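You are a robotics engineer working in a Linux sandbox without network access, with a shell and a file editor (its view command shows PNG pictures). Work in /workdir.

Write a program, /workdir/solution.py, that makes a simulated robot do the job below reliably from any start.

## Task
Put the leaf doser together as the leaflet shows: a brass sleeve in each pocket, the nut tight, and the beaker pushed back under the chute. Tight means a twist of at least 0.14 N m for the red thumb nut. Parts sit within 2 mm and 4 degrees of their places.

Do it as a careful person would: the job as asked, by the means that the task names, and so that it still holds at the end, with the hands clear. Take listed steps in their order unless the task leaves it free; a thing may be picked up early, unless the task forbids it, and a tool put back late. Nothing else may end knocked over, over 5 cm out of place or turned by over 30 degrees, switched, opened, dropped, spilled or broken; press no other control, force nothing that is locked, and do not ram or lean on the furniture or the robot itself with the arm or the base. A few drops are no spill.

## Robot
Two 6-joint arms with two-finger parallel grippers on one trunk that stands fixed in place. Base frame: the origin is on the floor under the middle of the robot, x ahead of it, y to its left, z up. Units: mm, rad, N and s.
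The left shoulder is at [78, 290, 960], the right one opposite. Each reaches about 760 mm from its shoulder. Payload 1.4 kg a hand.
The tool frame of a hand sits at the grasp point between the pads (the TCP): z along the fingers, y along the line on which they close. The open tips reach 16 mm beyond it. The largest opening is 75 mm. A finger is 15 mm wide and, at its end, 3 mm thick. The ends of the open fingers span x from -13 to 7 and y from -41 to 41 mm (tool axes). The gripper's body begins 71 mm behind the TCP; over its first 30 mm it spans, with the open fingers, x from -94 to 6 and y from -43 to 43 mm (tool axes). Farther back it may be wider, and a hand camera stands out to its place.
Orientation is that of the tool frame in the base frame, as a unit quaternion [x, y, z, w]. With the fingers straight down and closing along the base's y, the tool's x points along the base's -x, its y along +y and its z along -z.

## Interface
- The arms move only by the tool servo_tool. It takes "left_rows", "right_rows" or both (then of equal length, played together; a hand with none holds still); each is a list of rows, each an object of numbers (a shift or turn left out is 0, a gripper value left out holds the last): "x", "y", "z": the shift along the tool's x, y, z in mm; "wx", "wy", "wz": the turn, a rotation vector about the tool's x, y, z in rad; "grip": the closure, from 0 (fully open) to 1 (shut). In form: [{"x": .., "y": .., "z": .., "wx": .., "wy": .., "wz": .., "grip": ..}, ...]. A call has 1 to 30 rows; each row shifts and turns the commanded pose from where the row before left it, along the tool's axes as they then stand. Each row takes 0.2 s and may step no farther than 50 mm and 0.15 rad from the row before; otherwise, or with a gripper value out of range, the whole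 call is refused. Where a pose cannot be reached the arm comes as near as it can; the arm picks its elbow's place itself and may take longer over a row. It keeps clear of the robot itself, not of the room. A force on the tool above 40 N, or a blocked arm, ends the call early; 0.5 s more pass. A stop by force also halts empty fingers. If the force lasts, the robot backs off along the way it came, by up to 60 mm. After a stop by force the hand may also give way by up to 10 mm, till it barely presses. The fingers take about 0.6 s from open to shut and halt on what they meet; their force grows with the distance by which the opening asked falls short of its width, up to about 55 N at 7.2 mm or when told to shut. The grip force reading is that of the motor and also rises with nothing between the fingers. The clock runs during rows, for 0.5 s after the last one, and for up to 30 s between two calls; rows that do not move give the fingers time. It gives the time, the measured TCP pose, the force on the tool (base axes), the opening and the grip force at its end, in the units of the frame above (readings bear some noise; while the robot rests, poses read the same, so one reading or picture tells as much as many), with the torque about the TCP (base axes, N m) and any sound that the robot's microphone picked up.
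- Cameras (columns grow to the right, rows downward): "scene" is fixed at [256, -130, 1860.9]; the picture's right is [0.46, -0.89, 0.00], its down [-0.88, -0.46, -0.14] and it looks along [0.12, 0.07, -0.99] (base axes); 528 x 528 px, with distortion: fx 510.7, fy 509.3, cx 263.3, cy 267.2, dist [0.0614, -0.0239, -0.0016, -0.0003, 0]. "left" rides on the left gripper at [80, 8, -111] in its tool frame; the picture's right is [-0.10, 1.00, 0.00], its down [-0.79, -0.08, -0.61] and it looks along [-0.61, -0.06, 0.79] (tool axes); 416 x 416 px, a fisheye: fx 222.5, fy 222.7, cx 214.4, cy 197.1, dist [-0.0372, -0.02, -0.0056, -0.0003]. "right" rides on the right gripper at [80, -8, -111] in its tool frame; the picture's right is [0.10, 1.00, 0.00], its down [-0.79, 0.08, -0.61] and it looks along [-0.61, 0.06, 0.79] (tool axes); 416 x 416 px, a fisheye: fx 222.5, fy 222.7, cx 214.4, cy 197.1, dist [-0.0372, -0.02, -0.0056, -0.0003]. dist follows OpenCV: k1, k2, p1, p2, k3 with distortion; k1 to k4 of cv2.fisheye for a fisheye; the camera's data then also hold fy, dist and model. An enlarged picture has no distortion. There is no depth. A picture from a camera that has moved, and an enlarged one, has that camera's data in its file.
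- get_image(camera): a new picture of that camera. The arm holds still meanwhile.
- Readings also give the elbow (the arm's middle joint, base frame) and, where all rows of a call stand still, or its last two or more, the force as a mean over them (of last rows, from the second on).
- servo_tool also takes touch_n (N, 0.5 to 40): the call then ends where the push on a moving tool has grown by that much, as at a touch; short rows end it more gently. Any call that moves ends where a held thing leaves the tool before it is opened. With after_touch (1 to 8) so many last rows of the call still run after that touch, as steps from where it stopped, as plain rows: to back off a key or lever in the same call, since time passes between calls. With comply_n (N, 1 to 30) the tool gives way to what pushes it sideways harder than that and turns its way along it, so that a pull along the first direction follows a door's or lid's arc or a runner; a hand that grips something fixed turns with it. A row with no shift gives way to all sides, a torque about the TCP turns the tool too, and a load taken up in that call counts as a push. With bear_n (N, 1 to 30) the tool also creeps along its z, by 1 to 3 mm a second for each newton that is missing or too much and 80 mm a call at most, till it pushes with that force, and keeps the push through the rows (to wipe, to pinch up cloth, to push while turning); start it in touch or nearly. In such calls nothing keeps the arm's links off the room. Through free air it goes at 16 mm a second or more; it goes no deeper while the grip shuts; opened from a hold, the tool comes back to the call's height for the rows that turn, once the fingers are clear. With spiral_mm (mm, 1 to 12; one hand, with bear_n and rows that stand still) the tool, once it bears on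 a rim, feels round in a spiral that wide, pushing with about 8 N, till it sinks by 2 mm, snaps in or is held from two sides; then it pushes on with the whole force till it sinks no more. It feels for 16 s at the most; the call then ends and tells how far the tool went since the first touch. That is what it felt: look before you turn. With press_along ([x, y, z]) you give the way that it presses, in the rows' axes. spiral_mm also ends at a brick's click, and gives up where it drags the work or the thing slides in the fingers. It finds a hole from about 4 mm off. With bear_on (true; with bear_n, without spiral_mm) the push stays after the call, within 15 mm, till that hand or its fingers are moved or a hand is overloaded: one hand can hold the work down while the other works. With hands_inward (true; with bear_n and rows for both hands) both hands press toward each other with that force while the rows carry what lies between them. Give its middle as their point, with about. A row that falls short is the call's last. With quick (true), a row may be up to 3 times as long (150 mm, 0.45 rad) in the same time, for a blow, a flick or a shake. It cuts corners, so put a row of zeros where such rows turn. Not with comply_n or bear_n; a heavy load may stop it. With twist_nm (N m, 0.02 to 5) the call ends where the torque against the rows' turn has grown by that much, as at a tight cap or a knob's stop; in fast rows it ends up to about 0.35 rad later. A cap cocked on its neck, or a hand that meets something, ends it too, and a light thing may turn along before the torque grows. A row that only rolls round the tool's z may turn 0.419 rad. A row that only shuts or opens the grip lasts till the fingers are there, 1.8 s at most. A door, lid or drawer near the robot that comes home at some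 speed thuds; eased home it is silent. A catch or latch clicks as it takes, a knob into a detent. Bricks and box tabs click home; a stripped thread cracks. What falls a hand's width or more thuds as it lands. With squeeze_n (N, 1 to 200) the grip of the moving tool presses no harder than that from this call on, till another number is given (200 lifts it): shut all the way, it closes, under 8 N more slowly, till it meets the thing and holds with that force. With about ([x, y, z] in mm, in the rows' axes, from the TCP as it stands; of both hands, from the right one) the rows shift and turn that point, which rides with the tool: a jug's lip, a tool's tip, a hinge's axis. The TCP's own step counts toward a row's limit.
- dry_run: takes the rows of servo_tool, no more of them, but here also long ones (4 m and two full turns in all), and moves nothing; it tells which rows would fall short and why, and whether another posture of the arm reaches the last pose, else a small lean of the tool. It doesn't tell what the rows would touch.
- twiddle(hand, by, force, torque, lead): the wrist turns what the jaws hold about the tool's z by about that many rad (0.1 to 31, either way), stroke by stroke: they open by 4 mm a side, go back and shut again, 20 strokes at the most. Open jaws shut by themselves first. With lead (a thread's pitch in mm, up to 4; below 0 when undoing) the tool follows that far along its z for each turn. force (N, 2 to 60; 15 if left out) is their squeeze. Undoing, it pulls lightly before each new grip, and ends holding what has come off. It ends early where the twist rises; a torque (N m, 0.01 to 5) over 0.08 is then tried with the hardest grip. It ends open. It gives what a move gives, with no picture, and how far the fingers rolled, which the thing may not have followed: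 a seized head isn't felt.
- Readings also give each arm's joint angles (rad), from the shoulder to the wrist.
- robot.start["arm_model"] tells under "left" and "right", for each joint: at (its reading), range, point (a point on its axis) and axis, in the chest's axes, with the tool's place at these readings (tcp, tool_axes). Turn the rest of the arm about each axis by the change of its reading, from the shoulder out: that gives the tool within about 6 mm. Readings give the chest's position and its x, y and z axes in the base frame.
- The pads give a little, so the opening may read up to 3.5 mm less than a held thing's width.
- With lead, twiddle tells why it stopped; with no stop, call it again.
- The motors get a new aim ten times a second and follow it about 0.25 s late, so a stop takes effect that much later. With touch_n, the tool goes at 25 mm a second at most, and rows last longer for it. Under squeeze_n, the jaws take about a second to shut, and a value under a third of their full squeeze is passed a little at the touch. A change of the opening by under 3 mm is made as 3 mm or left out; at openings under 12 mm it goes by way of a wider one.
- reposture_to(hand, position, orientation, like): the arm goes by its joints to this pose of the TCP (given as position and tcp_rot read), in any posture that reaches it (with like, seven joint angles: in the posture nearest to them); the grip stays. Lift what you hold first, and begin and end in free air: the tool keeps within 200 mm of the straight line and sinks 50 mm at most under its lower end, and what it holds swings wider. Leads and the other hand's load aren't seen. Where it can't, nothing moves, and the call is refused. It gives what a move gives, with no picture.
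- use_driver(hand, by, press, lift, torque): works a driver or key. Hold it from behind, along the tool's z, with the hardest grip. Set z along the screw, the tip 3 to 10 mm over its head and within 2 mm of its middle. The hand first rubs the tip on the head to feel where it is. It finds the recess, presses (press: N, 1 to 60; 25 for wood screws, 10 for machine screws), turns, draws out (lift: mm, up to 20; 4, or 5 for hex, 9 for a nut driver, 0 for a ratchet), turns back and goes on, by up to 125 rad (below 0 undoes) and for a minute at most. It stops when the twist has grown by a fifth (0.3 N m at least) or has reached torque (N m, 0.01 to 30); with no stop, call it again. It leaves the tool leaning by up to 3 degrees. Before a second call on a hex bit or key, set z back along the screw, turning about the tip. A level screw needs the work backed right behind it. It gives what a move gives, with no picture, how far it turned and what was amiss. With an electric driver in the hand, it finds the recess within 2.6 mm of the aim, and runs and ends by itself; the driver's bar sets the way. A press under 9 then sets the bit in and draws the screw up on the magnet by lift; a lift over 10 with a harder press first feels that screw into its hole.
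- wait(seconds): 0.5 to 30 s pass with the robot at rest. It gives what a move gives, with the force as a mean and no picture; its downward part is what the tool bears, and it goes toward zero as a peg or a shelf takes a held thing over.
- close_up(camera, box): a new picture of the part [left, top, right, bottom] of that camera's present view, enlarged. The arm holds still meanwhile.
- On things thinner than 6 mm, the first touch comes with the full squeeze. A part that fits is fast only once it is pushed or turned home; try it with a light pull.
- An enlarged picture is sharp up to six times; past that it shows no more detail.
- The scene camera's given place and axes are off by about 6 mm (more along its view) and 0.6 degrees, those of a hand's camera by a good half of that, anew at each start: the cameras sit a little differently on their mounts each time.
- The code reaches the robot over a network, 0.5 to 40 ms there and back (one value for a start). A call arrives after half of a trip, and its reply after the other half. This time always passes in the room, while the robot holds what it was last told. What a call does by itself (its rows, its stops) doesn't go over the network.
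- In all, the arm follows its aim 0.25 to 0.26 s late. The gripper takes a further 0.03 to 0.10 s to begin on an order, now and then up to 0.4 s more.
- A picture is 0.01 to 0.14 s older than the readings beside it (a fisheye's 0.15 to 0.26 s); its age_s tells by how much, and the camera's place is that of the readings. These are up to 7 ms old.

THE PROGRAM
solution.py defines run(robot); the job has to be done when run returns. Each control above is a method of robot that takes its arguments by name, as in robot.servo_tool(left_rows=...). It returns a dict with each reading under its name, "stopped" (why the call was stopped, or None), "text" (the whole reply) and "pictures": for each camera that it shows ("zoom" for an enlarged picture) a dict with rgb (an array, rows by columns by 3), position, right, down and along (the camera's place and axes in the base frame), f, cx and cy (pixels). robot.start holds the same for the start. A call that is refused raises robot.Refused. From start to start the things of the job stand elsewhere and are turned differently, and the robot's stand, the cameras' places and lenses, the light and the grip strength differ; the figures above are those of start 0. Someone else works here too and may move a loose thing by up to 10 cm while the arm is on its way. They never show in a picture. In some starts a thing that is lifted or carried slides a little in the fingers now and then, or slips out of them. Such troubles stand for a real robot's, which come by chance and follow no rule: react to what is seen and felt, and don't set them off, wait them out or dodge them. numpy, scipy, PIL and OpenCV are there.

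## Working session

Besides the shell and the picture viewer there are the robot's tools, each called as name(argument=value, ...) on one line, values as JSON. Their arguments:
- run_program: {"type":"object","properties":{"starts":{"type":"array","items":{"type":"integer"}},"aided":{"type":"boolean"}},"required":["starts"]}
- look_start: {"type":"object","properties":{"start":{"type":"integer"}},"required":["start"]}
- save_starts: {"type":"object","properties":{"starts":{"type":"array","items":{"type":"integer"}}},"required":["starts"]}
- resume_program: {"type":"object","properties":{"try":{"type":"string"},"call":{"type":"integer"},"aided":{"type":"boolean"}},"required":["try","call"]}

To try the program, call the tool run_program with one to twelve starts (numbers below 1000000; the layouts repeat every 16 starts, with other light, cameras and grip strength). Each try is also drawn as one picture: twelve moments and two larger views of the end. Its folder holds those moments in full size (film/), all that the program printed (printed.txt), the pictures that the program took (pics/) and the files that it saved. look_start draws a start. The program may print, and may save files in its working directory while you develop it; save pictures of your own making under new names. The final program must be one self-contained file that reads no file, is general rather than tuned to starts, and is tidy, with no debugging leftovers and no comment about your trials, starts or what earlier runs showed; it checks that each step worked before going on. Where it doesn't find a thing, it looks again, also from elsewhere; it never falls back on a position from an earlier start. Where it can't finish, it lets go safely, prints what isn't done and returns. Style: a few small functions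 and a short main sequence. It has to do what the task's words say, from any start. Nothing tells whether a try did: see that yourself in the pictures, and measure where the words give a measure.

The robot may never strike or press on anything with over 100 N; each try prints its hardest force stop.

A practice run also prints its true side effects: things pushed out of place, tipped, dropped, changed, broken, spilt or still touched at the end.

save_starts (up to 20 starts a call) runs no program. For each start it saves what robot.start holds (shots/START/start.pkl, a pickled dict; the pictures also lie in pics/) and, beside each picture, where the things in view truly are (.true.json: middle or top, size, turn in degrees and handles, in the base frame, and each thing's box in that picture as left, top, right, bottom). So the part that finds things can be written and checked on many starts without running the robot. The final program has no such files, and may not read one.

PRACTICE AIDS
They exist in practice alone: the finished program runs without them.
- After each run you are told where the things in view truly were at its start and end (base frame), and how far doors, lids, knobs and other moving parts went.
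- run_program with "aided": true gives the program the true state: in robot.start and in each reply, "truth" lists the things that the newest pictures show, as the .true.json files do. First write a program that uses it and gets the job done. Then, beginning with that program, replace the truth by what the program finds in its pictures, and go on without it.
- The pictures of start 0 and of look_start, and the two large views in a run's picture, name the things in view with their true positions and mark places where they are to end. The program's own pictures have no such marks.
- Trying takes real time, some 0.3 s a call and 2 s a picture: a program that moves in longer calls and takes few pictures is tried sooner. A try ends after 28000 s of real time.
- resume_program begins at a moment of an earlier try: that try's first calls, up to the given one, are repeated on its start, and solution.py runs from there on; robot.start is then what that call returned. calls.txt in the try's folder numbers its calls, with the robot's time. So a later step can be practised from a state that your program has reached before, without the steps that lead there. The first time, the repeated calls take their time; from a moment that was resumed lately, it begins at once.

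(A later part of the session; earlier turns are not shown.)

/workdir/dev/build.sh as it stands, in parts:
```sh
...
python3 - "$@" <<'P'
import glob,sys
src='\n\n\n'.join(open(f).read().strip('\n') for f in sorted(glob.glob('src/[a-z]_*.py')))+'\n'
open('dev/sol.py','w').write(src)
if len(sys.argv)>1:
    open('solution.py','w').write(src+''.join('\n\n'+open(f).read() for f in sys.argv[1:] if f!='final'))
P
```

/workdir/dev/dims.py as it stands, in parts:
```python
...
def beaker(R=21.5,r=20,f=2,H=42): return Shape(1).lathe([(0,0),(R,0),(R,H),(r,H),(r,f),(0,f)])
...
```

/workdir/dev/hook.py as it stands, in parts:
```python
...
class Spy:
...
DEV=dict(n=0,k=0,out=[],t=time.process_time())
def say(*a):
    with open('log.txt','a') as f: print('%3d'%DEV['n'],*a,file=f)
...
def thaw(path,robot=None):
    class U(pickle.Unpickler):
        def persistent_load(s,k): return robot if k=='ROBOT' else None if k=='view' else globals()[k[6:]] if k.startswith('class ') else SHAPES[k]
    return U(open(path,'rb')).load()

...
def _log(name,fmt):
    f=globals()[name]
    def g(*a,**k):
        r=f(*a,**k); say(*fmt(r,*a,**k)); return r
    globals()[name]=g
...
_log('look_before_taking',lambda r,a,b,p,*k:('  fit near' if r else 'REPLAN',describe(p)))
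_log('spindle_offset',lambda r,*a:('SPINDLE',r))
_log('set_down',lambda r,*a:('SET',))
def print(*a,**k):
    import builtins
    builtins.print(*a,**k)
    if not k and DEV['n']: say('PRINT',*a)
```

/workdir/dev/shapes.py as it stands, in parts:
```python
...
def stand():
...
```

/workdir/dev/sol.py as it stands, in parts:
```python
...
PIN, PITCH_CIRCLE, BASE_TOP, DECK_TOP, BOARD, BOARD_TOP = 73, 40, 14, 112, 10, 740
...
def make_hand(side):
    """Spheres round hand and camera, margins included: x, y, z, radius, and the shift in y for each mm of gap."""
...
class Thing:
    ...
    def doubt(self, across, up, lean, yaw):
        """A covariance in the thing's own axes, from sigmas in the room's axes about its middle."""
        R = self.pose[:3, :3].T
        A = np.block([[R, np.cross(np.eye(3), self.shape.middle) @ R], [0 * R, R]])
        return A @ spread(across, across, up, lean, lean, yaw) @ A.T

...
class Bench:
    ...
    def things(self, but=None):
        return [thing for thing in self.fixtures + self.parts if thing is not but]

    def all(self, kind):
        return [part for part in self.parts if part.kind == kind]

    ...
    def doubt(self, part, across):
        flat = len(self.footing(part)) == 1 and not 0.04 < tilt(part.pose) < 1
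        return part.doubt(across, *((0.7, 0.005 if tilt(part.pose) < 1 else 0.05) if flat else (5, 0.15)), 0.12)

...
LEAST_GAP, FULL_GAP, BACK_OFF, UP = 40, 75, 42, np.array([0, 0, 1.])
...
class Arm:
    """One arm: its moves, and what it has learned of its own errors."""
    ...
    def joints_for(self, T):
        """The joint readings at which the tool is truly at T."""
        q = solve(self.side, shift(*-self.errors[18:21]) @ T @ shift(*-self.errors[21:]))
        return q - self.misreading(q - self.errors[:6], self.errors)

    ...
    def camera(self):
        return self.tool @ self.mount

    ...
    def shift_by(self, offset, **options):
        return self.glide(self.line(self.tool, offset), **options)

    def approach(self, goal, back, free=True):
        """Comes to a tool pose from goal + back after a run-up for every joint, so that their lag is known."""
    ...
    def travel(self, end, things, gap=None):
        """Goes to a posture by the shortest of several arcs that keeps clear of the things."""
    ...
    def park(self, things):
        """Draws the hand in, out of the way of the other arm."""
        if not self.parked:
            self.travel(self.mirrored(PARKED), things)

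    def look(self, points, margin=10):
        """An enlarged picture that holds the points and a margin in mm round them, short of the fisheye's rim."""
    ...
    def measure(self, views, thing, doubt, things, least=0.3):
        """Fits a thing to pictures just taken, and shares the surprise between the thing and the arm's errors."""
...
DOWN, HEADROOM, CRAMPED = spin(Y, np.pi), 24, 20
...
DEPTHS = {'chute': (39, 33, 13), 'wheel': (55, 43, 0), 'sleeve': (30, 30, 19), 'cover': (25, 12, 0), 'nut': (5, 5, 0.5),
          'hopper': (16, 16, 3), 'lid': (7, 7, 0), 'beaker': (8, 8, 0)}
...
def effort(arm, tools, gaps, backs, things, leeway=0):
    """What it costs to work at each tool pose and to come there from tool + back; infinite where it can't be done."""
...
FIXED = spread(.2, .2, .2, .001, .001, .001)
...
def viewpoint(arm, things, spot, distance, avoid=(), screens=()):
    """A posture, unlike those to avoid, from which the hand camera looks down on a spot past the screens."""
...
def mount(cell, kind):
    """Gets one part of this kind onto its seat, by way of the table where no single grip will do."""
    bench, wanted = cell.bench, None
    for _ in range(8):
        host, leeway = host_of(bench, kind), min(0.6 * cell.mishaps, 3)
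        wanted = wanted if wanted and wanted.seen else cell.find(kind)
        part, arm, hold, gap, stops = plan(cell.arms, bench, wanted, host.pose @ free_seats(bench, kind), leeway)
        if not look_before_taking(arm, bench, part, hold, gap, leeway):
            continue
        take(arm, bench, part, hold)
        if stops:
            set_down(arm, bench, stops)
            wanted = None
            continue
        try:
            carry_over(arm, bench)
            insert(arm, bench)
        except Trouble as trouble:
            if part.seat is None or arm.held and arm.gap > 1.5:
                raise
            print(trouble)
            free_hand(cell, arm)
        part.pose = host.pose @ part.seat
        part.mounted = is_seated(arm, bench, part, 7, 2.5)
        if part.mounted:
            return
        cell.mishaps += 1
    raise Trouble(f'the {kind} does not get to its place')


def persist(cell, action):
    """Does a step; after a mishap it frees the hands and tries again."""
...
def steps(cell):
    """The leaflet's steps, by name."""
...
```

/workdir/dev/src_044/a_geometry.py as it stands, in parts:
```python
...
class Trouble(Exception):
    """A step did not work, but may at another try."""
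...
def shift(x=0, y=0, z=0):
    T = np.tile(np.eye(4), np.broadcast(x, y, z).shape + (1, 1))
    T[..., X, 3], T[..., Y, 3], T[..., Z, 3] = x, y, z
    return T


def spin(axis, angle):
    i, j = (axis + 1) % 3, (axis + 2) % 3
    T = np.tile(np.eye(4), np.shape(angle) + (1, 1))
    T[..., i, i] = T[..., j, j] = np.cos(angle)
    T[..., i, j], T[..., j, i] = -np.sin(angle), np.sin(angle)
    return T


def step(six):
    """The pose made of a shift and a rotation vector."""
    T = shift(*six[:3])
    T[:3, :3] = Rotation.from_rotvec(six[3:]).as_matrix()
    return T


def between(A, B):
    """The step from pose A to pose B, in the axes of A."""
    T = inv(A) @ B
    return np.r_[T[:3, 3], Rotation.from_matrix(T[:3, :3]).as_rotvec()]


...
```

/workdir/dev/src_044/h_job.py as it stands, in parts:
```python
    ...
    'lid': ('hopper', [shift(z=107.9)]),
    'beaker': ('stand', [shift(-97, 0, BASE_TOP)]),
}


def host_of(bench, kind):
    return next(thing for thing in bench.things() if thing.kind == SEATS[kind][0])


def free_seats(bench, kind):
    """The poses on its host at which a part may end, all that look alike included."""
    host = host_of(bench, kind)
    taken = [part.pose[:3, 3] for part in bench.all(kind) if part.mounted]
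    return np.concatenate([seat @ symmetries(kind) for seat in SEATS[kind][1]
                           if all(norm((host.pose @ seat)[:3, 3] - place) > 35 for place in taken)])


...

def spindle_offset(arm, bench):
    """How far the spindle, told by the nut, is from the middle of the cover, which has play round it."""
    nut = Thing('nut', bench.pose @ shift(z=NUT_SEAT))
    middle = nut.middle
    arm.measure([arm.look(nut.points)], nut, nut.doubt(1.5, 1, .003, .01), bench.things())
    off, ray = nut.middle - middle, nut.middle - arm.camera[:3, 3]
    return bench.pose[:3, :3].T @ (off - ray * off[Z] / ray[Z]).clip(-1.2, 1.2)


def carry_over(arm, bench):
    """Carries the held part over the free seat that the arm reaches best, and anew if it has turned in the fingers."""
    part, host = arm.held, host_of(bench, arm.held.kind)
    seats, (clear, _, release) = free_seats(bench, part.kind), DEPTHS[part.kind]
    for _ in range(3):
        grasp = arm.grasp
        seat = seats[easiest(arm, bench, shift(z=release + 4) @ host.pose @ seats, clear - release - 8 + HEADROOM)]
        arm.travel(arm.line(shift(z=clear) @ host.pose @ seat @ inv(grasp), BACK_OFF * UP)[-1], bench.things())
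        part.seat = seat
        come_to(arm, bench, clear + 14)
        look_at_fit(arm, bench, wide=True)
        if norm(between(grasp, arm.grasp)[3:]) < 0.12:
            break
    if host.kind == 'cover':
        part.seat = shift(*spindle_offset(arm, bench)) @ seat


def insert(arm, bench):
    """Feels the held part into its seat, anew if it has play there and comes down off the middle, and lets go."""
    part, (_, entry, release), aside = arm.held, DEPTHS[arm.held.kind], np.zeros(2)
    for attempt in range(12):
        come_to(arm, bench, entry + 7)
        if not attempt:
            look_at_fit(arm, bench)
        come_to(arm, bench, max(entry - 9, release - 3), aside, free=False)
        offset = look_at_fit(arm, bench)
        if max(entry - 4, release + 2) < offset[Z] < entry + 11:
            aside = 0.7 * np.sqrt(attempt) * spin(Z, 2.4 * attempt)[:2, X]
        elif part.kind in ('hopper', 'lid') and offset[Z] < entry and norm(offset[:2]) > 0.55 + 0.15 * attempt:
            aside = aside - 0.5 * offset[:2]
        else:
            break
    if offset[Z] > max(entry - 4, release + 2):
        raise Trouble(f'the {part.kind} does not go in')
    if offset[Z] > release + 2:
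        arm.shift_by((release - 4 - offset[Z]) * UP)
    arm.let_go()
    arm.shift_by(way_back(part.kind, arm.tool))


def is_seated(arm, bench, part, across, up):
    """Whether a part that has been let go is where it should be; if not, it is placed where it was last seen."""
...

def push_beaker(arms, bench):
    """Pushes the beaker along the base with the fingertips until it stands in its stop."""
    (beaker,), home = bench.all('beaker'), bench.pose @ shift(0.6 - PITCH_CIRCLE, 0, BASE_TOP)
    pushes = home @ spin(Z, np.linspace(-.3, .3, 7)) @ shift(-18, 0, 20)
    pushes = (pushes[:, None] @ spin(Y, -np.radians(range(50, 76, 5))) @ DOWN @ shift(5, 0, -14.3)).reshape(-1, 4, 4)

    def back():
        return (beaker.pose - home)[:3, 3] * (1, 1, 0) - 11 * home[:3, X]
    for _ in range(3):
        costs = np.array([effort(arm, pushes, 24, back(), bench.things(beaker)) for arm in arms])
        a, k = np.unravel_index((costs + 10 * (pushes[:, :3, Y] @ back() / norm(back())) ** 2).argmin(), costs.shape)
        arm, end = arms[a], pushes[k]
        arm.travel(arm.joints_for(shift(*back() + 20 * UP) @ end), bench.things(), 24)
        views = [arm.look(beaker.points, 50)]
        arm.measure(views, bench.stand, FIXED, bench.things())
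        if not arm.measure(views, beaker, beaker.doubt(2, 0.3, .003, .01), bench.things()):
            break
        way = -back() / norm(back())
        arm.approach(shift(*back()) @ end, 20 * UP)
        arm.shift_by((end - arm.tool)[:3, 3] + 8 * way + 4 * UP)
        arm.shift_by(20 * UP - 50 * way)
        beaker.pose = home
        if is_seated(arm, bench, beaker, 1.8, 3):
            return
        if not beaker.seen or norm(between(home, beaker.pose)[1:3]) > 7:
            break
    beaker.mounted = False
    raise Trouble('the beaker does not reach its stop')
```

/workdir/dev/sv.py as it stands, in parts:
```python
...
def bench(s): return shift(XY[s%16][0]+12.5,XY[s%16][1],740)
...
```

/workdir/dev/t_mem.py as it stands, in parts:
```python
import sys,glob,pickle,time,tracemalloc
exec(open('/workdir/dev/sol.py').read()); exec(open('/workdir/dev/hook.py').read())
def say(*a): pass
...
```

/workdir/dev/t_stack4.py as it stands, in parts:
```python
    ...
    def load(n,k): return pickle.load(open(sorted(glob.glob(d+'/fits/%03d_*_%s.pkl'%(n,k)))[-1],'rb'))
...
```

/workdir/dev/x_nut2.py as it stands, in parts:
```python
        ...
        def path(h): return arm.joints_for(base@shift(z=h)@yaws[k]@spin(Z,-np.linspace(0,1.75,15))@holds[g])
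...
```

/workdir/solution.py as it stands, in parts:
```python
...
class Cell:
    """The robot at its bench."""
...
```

```bash
cd /workdir; export OMP_NUM_THREADS=1; python3 - <<'E'
import sys; sys.path.insert(0,'dev'); from ed import sub
s=open('src/h_job.py').read()
a=s.index('def spindle_offset'); b=s.index('def carry_over')
sub('h',s[a:b],'''def pinpoint(arm, bench, part):
    """Places a part that stands level on the doser by the mean of looks from several sides."""
    postures, poses, others = [], [], bench.things(part)
    while len(postures) < 6 and len(poses) < 3:
        postures.append(viewpoint(arm, bench.things(), part.middle, 240, postures, others))
        with suppress(Trouble):
            arm.travel(postures[-1], bench.things(), FULL_GAP)
            views, seen = [arm.look(bench.stand.points), arm.look(part.points, 20)], Thing(part.kind, part.pose)
            if arm.measure(views, bench.stand, FIXED, bench.things()):
                if arm.measure(views[::-1], seen, seen.doubt(3, .3, .003, .015), others):
                    poses.append(between(part.pose, seen.pose))
    if poses:
        part.pose = part.pose @ step(np.mean(poses, 0))


''')
sub('h','''    seats, (clear, _, release) = free_seats(bench, part.kind), DEPTHS[part.kind]
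    for _ in range(3):''','''    seats, (clear, _, release) = free_seats(bench, part.kind), DEPTHS[part.kind]
    if part.kind in LOOSE_FITS:
        astray = (host.pose @ seats[0] - bench.pose @ shift(PITCH_CIRCLE))[:2, 3]
        seats = inv(host.pose) @ shift(*(-0.7 * astray).clip(-1, 1)) @ host.pose @ seats
    for _ in range(3):''')
sub('h','''    if host.kind == 'cover':
        part.seat = shift(*spindle_offset(arm, bench)) @ seat
''','')
sub('h',"elif part.kind in ('hopper', 'lid') and","elif part.kind in LOOSE_FITS and")
sub('h','''    'beaker': ('stand', [shift(-97, 0, BASE_TOP)]),
}
''','''    'beaker': ('stand', [shift(-97, 0, BASE_TOP)]),
}
# These have play in a host that has play itself, so they are set a little against the host's offset.
LOOSE_FITS = ('hopper', 'lid')
''')
sub('i','''    bench, wanted = cell.bench, None
    for _ in range(8):
        host, leeway = host_of(bench, kind), min(0.6 * cell.mishaps, 3)
''','''    bench, host, wanted = cell.bench, host_of(cell.bench, kind), None
    if kind in LOOSE_FITS:
        pinpoint(min(cell.arms, key=lambda arm: arm.parked), bench, host)
    for _ in range(8):
        leeway = min(0.6 * cell.mishaps, 3)
''')
s=open('src/h_job.py').read()
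sub('h',s[s.index('def push_beaker'):],'''def push_beaker(arms, bench):
    """Pushes the beaker along the base with the fingertips, and anew until it stands in the middle of its stop."""
    (beaker,), home, aside = bench.all('beaker'), bench.pose @ shift(1 - PITCH_CIRCLE, 0, BASE_TOP), 0
    pushes = home @ spin(Z, np.linspace(-.3, .3, 7)) @ shift(-18, 0, 20)
    pushes = (pushes[:, None] @ spin(Y, -np.radians(range(50, 76, 5))) @ DOWN @ shift(5, 0, -14.3)).reshape(-1, 4, 4)

    def back():
        return (beaker.pose - home)[:3, 3] * (1, 1, 0) - 11 * home[:3, X]
    for attempt in range(5):
        costs = np.array([effort(arm, pushes, 24, back(), bench.things(beaker)) for arm in arms])
        a, k = np.unravel_index((costs + 10 * (pushes[:, :3, Y] @ back() / norm(back())) ** 2).argmin(), costs.shape)
        arm, end = arms[a], pushes[k]
        arm.travel(arm.joints_for(shift(*back() + 20 * UP) @ end), bench.things(), 24)
        views = [arm.look(beaker.points, 50)]
        arm.measure(views, bench.stand, FIXED, bench.things())
        if not arm.measure(views, beaker, beaker.doubt(2, 0.3, .003, .01), bench.things()):
            break
        way = -back() / norm(back())
        arm.approach(shift(*back()) @ end, 20 * UP)
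        arm.shift_by((end - arm.tool)[:3, 3] + 8 * way + 4 * UP + aside * home[:3, Y])
        arm.shift_by(20 * UP - 50 * way)
        beaker.pose = home
        if is_seated(arm, bench, beaker, 7, 3):
            pinpoint(arm, bench, beaker)
            offset = between(home, beaker.pose)[:2]
            if norm(offset) < 1.2 + 0.2 * attempt:
                return
            aside -= offset[Y]
        elif not beaker.seen or norm(between(home, beaker.pose)[1:3]) > 7:
            break
    beaker.mounted = False
    raise Trouble('the beaker does not reach its stop')
''')
E
grep -n "def between" -A8 src/a_geometry.py; grep -n "def step" -A8 src/a_geometry.py
python3 - <<'E'
s=open('/workdir/dev/hook.py').read()
s=s.replace("_log('spindle_offset',lambda r,*a:('SPINDLE',r))","""_pin=pinpoint
def pinpoint(arm,bench,part):
    m=Arm.measure; rel=lambda T:(inv(bench.pose)@T@shift(PITCH_CIRCLE*(part.kind=='cover')))[:2,3]-(PITCH_CIRCLE*(-1 if part.kind=='beaker' else 1),0)
    def mm(self,views,thing,*a,**k):
        r=m(self,views,thing,*a,**k)
        if thing.kind==part.kind or not r: say('   pin',self.name,thing.kind,r,np.round(rel(thing.pose),2).tolist(),'from',(self.camera[:3,3]-part.middle).round())
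        return r
    Arm.measure=mm
    try: r=_pin(arm,bench,part)
    finally: Arm.measure=m
    say('PIN',part.kind,np.round(rel(part.pose),2).tolist()); return r""")
open('/workdir/dev/hook.py','w').write(s)
open('/workdir/dev/x_pin.py','w').write('''import glob
def run(robot):
    robot=Spy(robot); t=robot.start['time_s']; found=[]
    for f in glob.glob('/workdir/runs/04[0-9]_start*/state*.pkl'):
        folder,call=os.path.dirname(f),int(f.split('state')[-1][:-4])
        if not os.path.exists(folder+'/log.pkl'): continue
        for line in open(folder+'/calls.txt'):
            w=line.split()
            if w[0]==str(call) and abs(float(w[1])-t)<0.25: found.append((abs(float(w[1])-t),folder,call))
    _,folder,call=min(found); DEV['n']=robot.n=call; say(found)
    robot.start=pickle.load(open(folder+'/start.pkl','rb')); cell,done=thaw(folder+'/state%d.pkl'%call,robot)
    for arm in cell.arms: arm.hand=make_hand(arm.side)
    pickle.dump(robot.start,open('start.pkl','wb'))
    for name,action in steps(cell)[done:]:
        say('=====',name,done); persist(cell,action)
    for arm in cell.arms:
        for kind in ('beaker','cover','hopper','lid'): pinpoint(arm,cell.bench,cell.bench.all(kind)[0])
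    for arm in cell.arms: arm.park(cell.bench.things())
    print('DONE')
''')
E
dev/build.sh dev/hook.py dev/x_pin.py; for r in 160 162 163 164 186; do grep "===== put the hopper" runs/041_start$r/log.txt; done
```

```text
52:def between(A, B):
53-    """The step from pose A to pose B, in the axes of A."""
54-    T = inv(A) @ B
55-    return np.r_[T[:3, 3], Rotation.from_matrix(T[:3, :3]).as_rotvec()]
56-
57-
58-def carry(T, points):
59-    return np.atleast_2d(points) @ np.swapaxes(T[..., :3, :3], -1, -2) + T[..., None, :3, 3]
60-
45:def step(six):
46-    """The pose made of a shift and a rotation vector."""
47-    T = shift(*six[:3])
48-    T[:3, :3] = Rotation.from_rotvec(six[3:]).as_matrix()
49-    return T
50-
51-
52-def between(A, B):
53-    """The step from pose A to pose B, in the axes of A."""
477 ===== put the hopper in place 13 214
389 ===== put the hopper in place 13 190
424 ===== put the hopper in place 13 225
415 ===== put the hopper in place 13 226
523 ===== put the hopper in place 13 279
```

resume_program(try="041_start163", call=424)

```text
start 163: the program ran to its end; ended at 1671 s after 222 calls; force stops 0; side effects: none; picture: runs/045_start163/film.png
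truly, at the start (base frame, mm): copper chute middle [452.0, 105.0, 759.0], turned 38.0 degrees; dosing wheel middle [692.0, 158.0, 760.0], turned 177.0 degrees; brass dosing sleeve middle [480.0, 190.0, 755.0], turned -90.0 degrees; brass dosing sleeve middle [576.0, 241.0, 755.0], turned 114.0 degrees; brass dosing sleeve middle [476.0, 366.0, 745.0], turned 134.0 degrees; brass dosing sleeve middle [648.0, 366.0, 745.0], turned 178.0 degrees; brass dosing sleeve middle [578.0, 321.0, 755.0], turned 13.0 degrees; wheel cover middle [650.0, -201.0, 754.0], turned -130.0 degrees; steel hopper middle [595.0, -369.0, 797.0], turned 60.0 degrees; hopper lid middle [458.0, -332.0, 754.0], turned 26.0 degrees; catch beaker middle [471.0, -210.0, 761.0], turned -90.0 degrees; red thumb nut middle [512.0, -153.0, 756.0], turned 18.0 degrees; doser stand middle [555.0, -10.0, 824.0], turned -90.0 degrees; doser board middle [565.0, -10.0, 745.0], turned -90.0 degrees
truly, at the end (base frame, mm): copper chute middle [528.0, -10.0, 832.0], turned 58.0 degrees; dosing wheel middle [568.0, -9.0, 873.0], turned 126.0 degrees; brass dosing sleeve middle [536.0, 14.0, 867.0], turned -96.0 degrees; brass dosing sleeve middle [581.0, 29.0, 867.0], turned 77.0 degrees; brass dosing sleeve middle [535.0, -32.0, 867.0], turned 71.0 degrees; wheel cover middle [580.0, -9.0, 896.0], turned -91.0 degrees; steel hopper middle [607.0, -10.0, 952.0], turned 102.0 degrees; hopper lid middle [608.0, -10.0, 1017.0], turned 95.0 degrees; catch beaker middle [529.0, -10.0, 775.0], turned -104.0 degrees; red thumb nut middle [568.0, -10.0, 911.0], turned -5.0 degrees
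DONE
```

resume_program(try="041_start162", call=389)

```text
start 162: the program ran to its end; ended at 1544 s after 219 calls; force stops 0; side effects: none; picture: runs/046_start162/film.png
truly, at the start (base frame, mm): copper chute middle [390.0, 225.0, 759.0], turned -90.0 degrees; dosing wheel middle [499.0, 262.0, 761.0], turned -73.0 degrees; brass dosing sleeve middle [377.0, 310.0, 755.0], turned 40.0 degrees; brass dosing sleeve middle [396.0, 396.0, 755.0], turned 35.0 degrees; brass dosing sleeve middle [603.0, 397.0, 745.0], turned 81.0 degrees; brass dosing sleeve middle [510.0, 474.0, 745.0], turned -165.0 degrees; brass dosing sleeve middle [434.0, 484.0, 744.0], turned 178.0 degrees; wheel cover middle [540.0, -109.0, 754.0], turned -114.0 degrees; steel hopper middle [533.0, -324.0, 762.0], turned 9.0 degrees; hopper lid middle [336.0, -261.0, 752.0], turned -132.0 degrees; catch beaker middle [334.0, -92.0, 758.0], turned 52.0 degrees; red thumb nut middle [408.0, -120.0, 756.0], turned -53.0 degrees; doser stand middle [455.0, 90.0, 824.0], turned -90.0 degrees; doser board middle [465.0, 90.0, 745.0], turned -90.0 degrees
truly, at the end (base frame, mm): copper chute middle [427.0, 89.0, 832.0], turned -59.0 degrees; dosing wheel middle [468.0, 90.0, 873.0], turned -90.0 degrees; brass dosing sleeve middle [436.0, 113.0, 867.0], turned -47.0 degrees; brass dosing sleeve middle [480.0, 129.0, 867.0], turned -63.0 degrees; brass dosing sleeve middle [508.0, 90.0, 867.0], turned 61.0 degrees; brass dosing sleeve middle [436.0, 66.0, 867.0], turned 112.0 degrees; brass dosing sleeve middle [481.0, 52.0, 867.0], turned 124.0 degrees; wheel cover middle [480.0, 91.0, 896.0], turned -91.0 degrees; steel hopper middle [509.0, 90.0,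 952.0], turned 112.0 degrees; hopper lid middle [509.0, 90.0, 1017.0], turned -115.0 degrees; catch beaker middle [428.0, 89.0, 775.0], turned 139.0 degrees; red thumb nut middle [467.0, 90.0, 911.0], turned -34.0 degrees
DONE
```

```bash
cd /workdir; for r in runs/045_start163 runs/046_start162; do echo $r; grep "pin \|PIN\|LOOK\|HIGH\|END\|=====\|PRINT\|STOP" $r/log.txt | cut -c1-130; done
```

```text
runs/045_start163
424 ===== put the hopper in place 13
427    pin right cover True [0.07, -0.09] from [-187. -299.  175.]
430    pin right cover True [0.17, -0.07] from [-159. -292.  168.]
433    pin right cover True [0.01, 0.36] from [-164. -199.  181.]
433 PIN cover [0.08, 0.07]
447 HIGH [-4.  -2.5 18.3]
449 LOOK [-2.8 -0.8 19.7]
451 LOOK [0.8 1.1 7.1]
454 LOOK [0.7 0.7 8.2]
457 LOOK [1.4 0.7 7.1]
460 LOOK [0.3 0.3 6.7]
464 END hopper True
464 ===== put the lid in place 13
467    pin right hopper True [0.25, 1.38] from [-187. -175.   65.]
470    pin right hopper True [0.93, 1.53] from [-216.  -31.  105.]
473    pin right hopper True [-0.42, 1.03] from [-264. -100.   90.]
473 PIN hopper [0.25, 1.31]
487 HIGH [ 1.2 -1.9 22.4]
489 LOOK [-0.8  1.3 13.3]
491 LOOK [-0.5  0.8  0.6]
494 LOOK [1.3 1.  2.6]
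497 LOOK [ 2.9 -0.5  7.4]
500 LOOK [ 0.  -1.1  7.6]
503 LOOK [0.9 1.3 0.6]
506 LOOK [0.  1.8 1.2]
509 LOOK [1.2 1.4 0.6]
512 LOOK [1.3 1.4 0.7]
515 LOOK [5.5 3.9 1.8]
518 LOOK [ 1.4 -3.1  7.6]
521 LOOK [1.  2.3 0.6]
524 LOOK [2.1 2.  2.8]
528 END lid True
528 ===== push the beaker back under the chute 13
541 HIGH [-3.  -1.1 16.5]
543 LOOK [-1.3  1.5 14.5]
545 LOOK [ 0.5  0.6 -0.1]
548 END beaker True
554 END beaker True
557    pin right beaker True [1.93, 0.03] from [-199. -119.  148.]
560    pin right beaker True [2.01, -0.52] from [-230.   92.   74.]
563    pin right beaker True [1.37, -0.35] from [-229. -125.  189.]
563 PIN beaker [1.77, -0.28]
569    pin left beaker True [2.02, -0.96] from [-218.  104.  155.]
572    pin left beaker True [1.85, -0.66] from [-225.   38.  191.]
575    pin left beaker True [1.45, -0.95] from [-129.  240.  216.]
575 PIN beaker [1.77, -0.86]
578    pin left cover True [-0.8, 1.04] from [-220.  272.  139.]
581    pin left cover True [-0.09, 0.8] from [-93. 214. 190.]
584    pin left cover True [-0.69, 0.86] from [-181.  232.  180.]
584 PIN cover [-0.53, 0.9]
587    pin left hopper True [0.54, -1.04] from [-283.   59.  183.]
590    pin left hopper True [0.27, -0.78] from [-139.  184.  122.]
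593    pin left hopper True [0.23, -0.71] from [-222.  108.   99.]
593 PIN hopper [0.35, -0.85]
596    pin left stand False [-40.0, 0.0] from [-241.  -11.  102.]
599    pin left lid True [1.3, -0.27] from [-221.   70.  103.]
602    pin left lid True [1.14, -0.7] from [-230.  217.  149.]
605    pin left lid True [0.94, -0.55] from [-168.  158.  164.]
605 PIN lid [1.13, -0.51]
611    pin right beaker True [2.14, 0.08] from [-217.  -88.  188.]
614    pin right beaker True [1.33, 0.75] from [-103. -222.  142.]
617    pin right beaker True [2.38, -0.94] from [-233.   40.   79.]
617 PIN beaker [1.95, -0.04]
620    pin right cover True [-0.4, -1.09] from [-143. -318.  109.]
623    pin right cover True [-0.8, -0.42] from [-215. -130.  189.]
626    pin right cover True [-0.61, -0.59] from [-207. -208.  237.]
626 PIN cover [-0.6, -0.7]
629    pin right hopper True [0.27, -0.15] from [-152. -227.   89.]
632    pin right hopper True [0.66, -0.04] from [-246. -109.  150.]
635    pin right hopper True [1.13, -1.57] from [-226.  -16.  115.]
635 PIN hopper [0.68, -0.59]
638    pin right lid True [1.41, -0.22] from [-272.  -76.  177.]
641    pin right lid True [0.32, 1.15] from [-174. -198.  108.]
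644    pin right lid True [1.35, -0.7] from [-274.  -37.  132.]
644 PIN lid [1.02, 0.08]
646 PRINT DONE
runs/046_start162
389 ===== put the hopper in place 13
392    pin left cover True [-0.63, 0.66] from [-137.  160.  240.]
395    pin left cover True [-0.67, 0.48] from [-110.  235.  255.]
398    pin left cover True [-0.68, 0.8] from [-203.  176.  236.]
398 PIN cover [-0.66, 0.65]
415 HIGH [-9.4 -1.  21.4]
417 LOOK [-0.9 -1.6 21.3]
419 LOOK [-0.8  0.4  1.8]
422 LOOK [-0.6  1.4  7.1]
425 LOOK [-0.   0.5  5.3]
429 END hopper True
429 ===== put the lid in place 13
432    pin right hopper True [1.48, 1.4] from [-146. -206.  101.]
435    pin right hopper True [1.64, 1.08] from [-144. -212.  136.]
438    pin right hopper True [2.39, 1.4] from [-256.  -60.  106.]
438 PIN hopper [1.84, 1.29]
454 HIGH [-0.  -0.1 25.2]
456 LOOK [-0.8  1.5 14.3]
458 LOOK [1.2 0.1 0.1]
461 LOOK [ 2.  -2.3  6.6]
464 LOOK [0.9 0.2 0.3]
467 LOOK [1.  0.1 0.3]
470 LOOK [1.2 0.  0.1]
473 LOOK [ 0.7 -2.4  7.4]
476 LOOK [ 1.5 -0.2 -0. ]
479 LOOK [1.6 0.4 0.1]
482 LOOK [1.4 0.7 0.4]
485 END lid True
485 ===== push the beaker back under the chute 13
503 HIGH [-1.1 -0.3 21.1]
505 LOOK [ 0.5  0.9 14.5]
507 LOOK [-0.3 -0.3  0.5]
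510 END beaker True
519 END beaker True
522    pin right beaker True [0.94, -0.66] from [-161. -181.  199.]
525    pin right beaker True [1.88, -0.23] from [-194. -186.  133.]
528    pin right beaker True [1.13, -0.29] from [ -48. -250.  159.]
528 PIN beaker [1.32, -0.39]
533    pin left beaker True [1.65, -1.26] from [-187.  112.  174.]
536    pin left beaker True [1.24, -1.02] from [-54. 249. 142.]
540    pin left beaker True [1.29, -0.81] from [-203.  -15.  248.]
540 PIN beaker [1.39, -1.03]
543    pin left cover True [0.16, 1.09] from [-129.  208.  231.]
546    pin left cover True [0.26, 0.59] from [-99. 190. 204.]
549    pin left cover True [-0.12, 1.71] from [-224.  299.  143.]
549 PIN cover [0.1, 1.13]
552    pin left hopper True [1.34, -0.25] from [-170.  166.  147.]
555    pin left hopper True [1.96, 0.97] from [-185.  -10.  176.]
558    pin left hopper True [2.11, -0.18] from [-230.  108.  162.]
558 PIN hopper [1.8, 0.18]
561    pin left lid True [1.56, -1.35] from [-175.   69.  147.]
564    pin left lid True [2.31, 0.01] from [-224.   30.  131.]
567    pin left lid True [2.17, 1.58] from [-163.   62.  141.]
567 PIN lid [2.01, 0.08]
573    pin right beaker True [2.04, -0.54] from [-242.  -46.  199.]
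576    pin right beaker True [1.31, 0.14] from [-104. -209.  177.]
579    pin right beaker True [2.18, 0.33] from [-140. -183.  159.]
579 PIN beaker [1.84, -0.02]
582    pin right cover True [0.53, -0.3] from [ -51. -246.   98.]
585    pin right cover True [0.43, -0.25] from [-109. -222.  247.]
588    pin right cover True [0.36, -0.81] from [ -68. -328.  116.]
588 PIN cover [0.44, -0.45]
591    pin right hopper True [1.5, 1.19] from [ -54. -243.   81.]
594    pin right hopper True [2.46, 1.27] from [-231. -123.   81.]
597    pin right hopper True [2.05, 0.88] from [-149. -238.   75.]
597 PIN hopper [2.0, 1.11]
600    pin right lid True [2.64, 0.44] from [-124. -197.  153.]
603    pin right lid True [2.65, 0.19] from [-235. -147.  119.]
606    pin right lid True [2.99, -0.23] from [-137. -203.   95.]
606 PIN lid [2.76, 0.13]
608 PRINT DONE
```

```bash
cd /workdir; export OMP_NUM_THREADS=1; cp src/h_job.py dev/h_pin.py; cp dev/src_044/h_job.py dev/src_044/i_main.py src/; python3 - <<'E'
import sys; sys.path.insert(0,'dev'); from ed import sub
new=open('dev/h_pin.py').read(); s=open('src/h_job.py').read()
push=new[new.index('def push_beaker'):]
push=push.replace('shift(1 - PITCH_CIRCLE','shift(1.5 - PITCH_CIRCLE').replace('''            pinpoint(arm, bench, beaker)
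            offset = between(home, beaker.pose)[:2]
            if norm(offset) < 1.2 + 0.2 * attempt:
                return
            aside -= offset[Y]
''','''            offset = level_offset(arm, bench, beaker)
            if norm(offset) < 1.5 + 0.15 * attempt:
                return
            beaker.pose, aside = home @ shift(*offset), aside - offset[Y]
''')
sub('h',s[s.index('def push_beaker'):],'''def level_offset(arm, bench, part):
    """How far a part that stands on the doser is from where it should be, by the mean of looks from several sides."""
    postures, offsets, others = [], [], bench.things(part)
    while len(postures) < 6 and len(offsets) < 3:
        postures.append(viewpoint(arm, bench.things(), part.middle, 240, postures, others))
        with suppress(Trouble):
            arm.travel(postures[-1], bench.things(), FULL_GAP)
            views, seen = [arm.look(bench.stand.points), arm.look(part.points, 20)], Thing(part.kind, part.pose)
            if arm.measure(views, bench.stand, FIXED, bench.things()):
                if arm.measure(views[::-1], seen, seen.doubt(3, .3, .003, .015), others):
                    offsets.append(between(part.pose, seen.pose)[:2])
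    if not offsets:
        raise Trouble(f'the {part.kind} is not to be made out')
    return np.mean(offsets, 0)


'''+push)
sub('h',"elif part.kind in ('hopper', 'lid') and","elif part.kind == 'hopper' and")
s=open('dev/hook.py').read()
a=s.index('_pin=pinpoint'); b=s.index("_log('set_down'")
s=s[:a]+"_log('spindle_offset',lambda r,*a:('SPINDLE',r))\n_log('level_offset',lambda r,*a:('OFFSET',np.round(r,2).tolist()))\n"+s[b:]
open('dev/hook.py','w').write(s)
open('dev/x_push.py','w').write('''def run(robot):
    global INJECT
    robot=Spy(robot); cell=Cell(robot); S=steps(cell)
    k=int(robot.start['pictures']['scene']['rgb'].sum())
    INJECT=(5,-5,3.5,-3.5,7,-7)[k%6]; say('INJECT',INJECT)
    for name,action in S[:2]+S[-1:]:
        say('=====',name); persist(cell,action)
    for arm in cell.arms: arm.park(cell.bench.things())
    print('DONE')
''')
E
dev/build.sh dev/hook.py dev/x_push.py; sed -i 's/shift(1.5 - PITCH_CIRCLE, 0, BASE_TOP), 0$/shift(1.5 - PITCH_CIRCLE, 0, BASE_TOP), INJECT/' solution.py; grep -n INJECT solution.py; diff dev/src_044/h_job.py src/h_job.py
```

```text
1652:    (beaker,), home, aside = bench.all('beaker'), bench.pose @ shift(1.5 - PITCH_CIRCLE, 0, BASE_TOP), INJECT
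1875:    global INJECT
1878:    INJECT=(5,-5,3.5,-3.5,7,-7)[k%6]; say('INJECT',INJECT)
146c146
<         elif part.kind in ('hopper', 'lid') and offset[Z] < entry and norm(offset[:2]) > 0.55 + 0.15 * attempt:
---
>         elif part.kind == 'hopper' and offset[Z] < entry and norm(offset[:2]) > 0.55 + 0.15 * attempt:
261a262,277
> def level_offset(arm, bench, part):
>     """How far a part that stands on the doser is from where it should be, by the mean of looks from several sides."""
>     postures, offsets, others = [], [], bench.things(part)
>     while len(postures) < 6 and len(offsets) < 3:
>         postures.append(viewpoint(arm, bench.things(), part.middle, 240, postures, others))
>         with suppress(Trouble):
>             arm.travel(postures[-1], bench.things(), FULL_GAP)
>             views, seen = [arm.look(bench.stand.points), arm.look(part.points, 20)], Thing(part.kind, part.pose)
>             if arm.measure(views, bench.stand, FIXED, bench.things()):
>                 if arm.measure(views[::-1], seen, seen.doubt(3, .3, .003, .015), others):
>                     offsets.append(between(part.pose, seen.pose)[:2])
>     if not offsets:
>         raise Trouble(f'the {part.kind} is not to be made out')
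>     return np.mean(offsets, 0)
> 
> 
263,264c279,280
<     """Pushes the beaker along the base with the fingertips until it stands in its stop."""
<     (beaker,), home = bench.all('beaker'), bench.pose @ shift(0.6 - PITCH_CIRCLE, 0, BASE_TOP)
---
>     """Pushes the beaker along the base with the fingertips, and anew until it stands in the middle of its stop."""
>     (beaker,), home, aside = bench.all('beaker'), bench.pose @ shift(1.5 - PITCH_CIRCLE, 0, BASE_TOP), 0
270c286
<     for _ in range(3):
---
>     for attempt in range(5):
281c297
<         arm.shift_by((end - arm.tool)[:3, 3] + 8 * way + 4 * UP)
---
>         arm.shift_by((end - arm.tool)[:3, 3] + 8 * way + 4 * UP + aside * home[:3, Y])
284,286c300,305
<         if is_seated(arm, bench, beaker, 1.8, 3):
<             return
<         if not beaker.seen or norm(between(home, beaker.pose)[1:3]) > 7:
---
>         if is_seated(arm, bench, beaker, 7, 3):
>             offset = level_offset(arm, bench, beaker)
>             if norm(offset) < 1.5 + 0.15 * attempt:
>                 return
>             beaker.pose, aside = home @ shift(*offset), aside - offset[Y]
>         elif not beaker.seen or norm(between(home, beaker.pose)[1:3]) > 7:
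```

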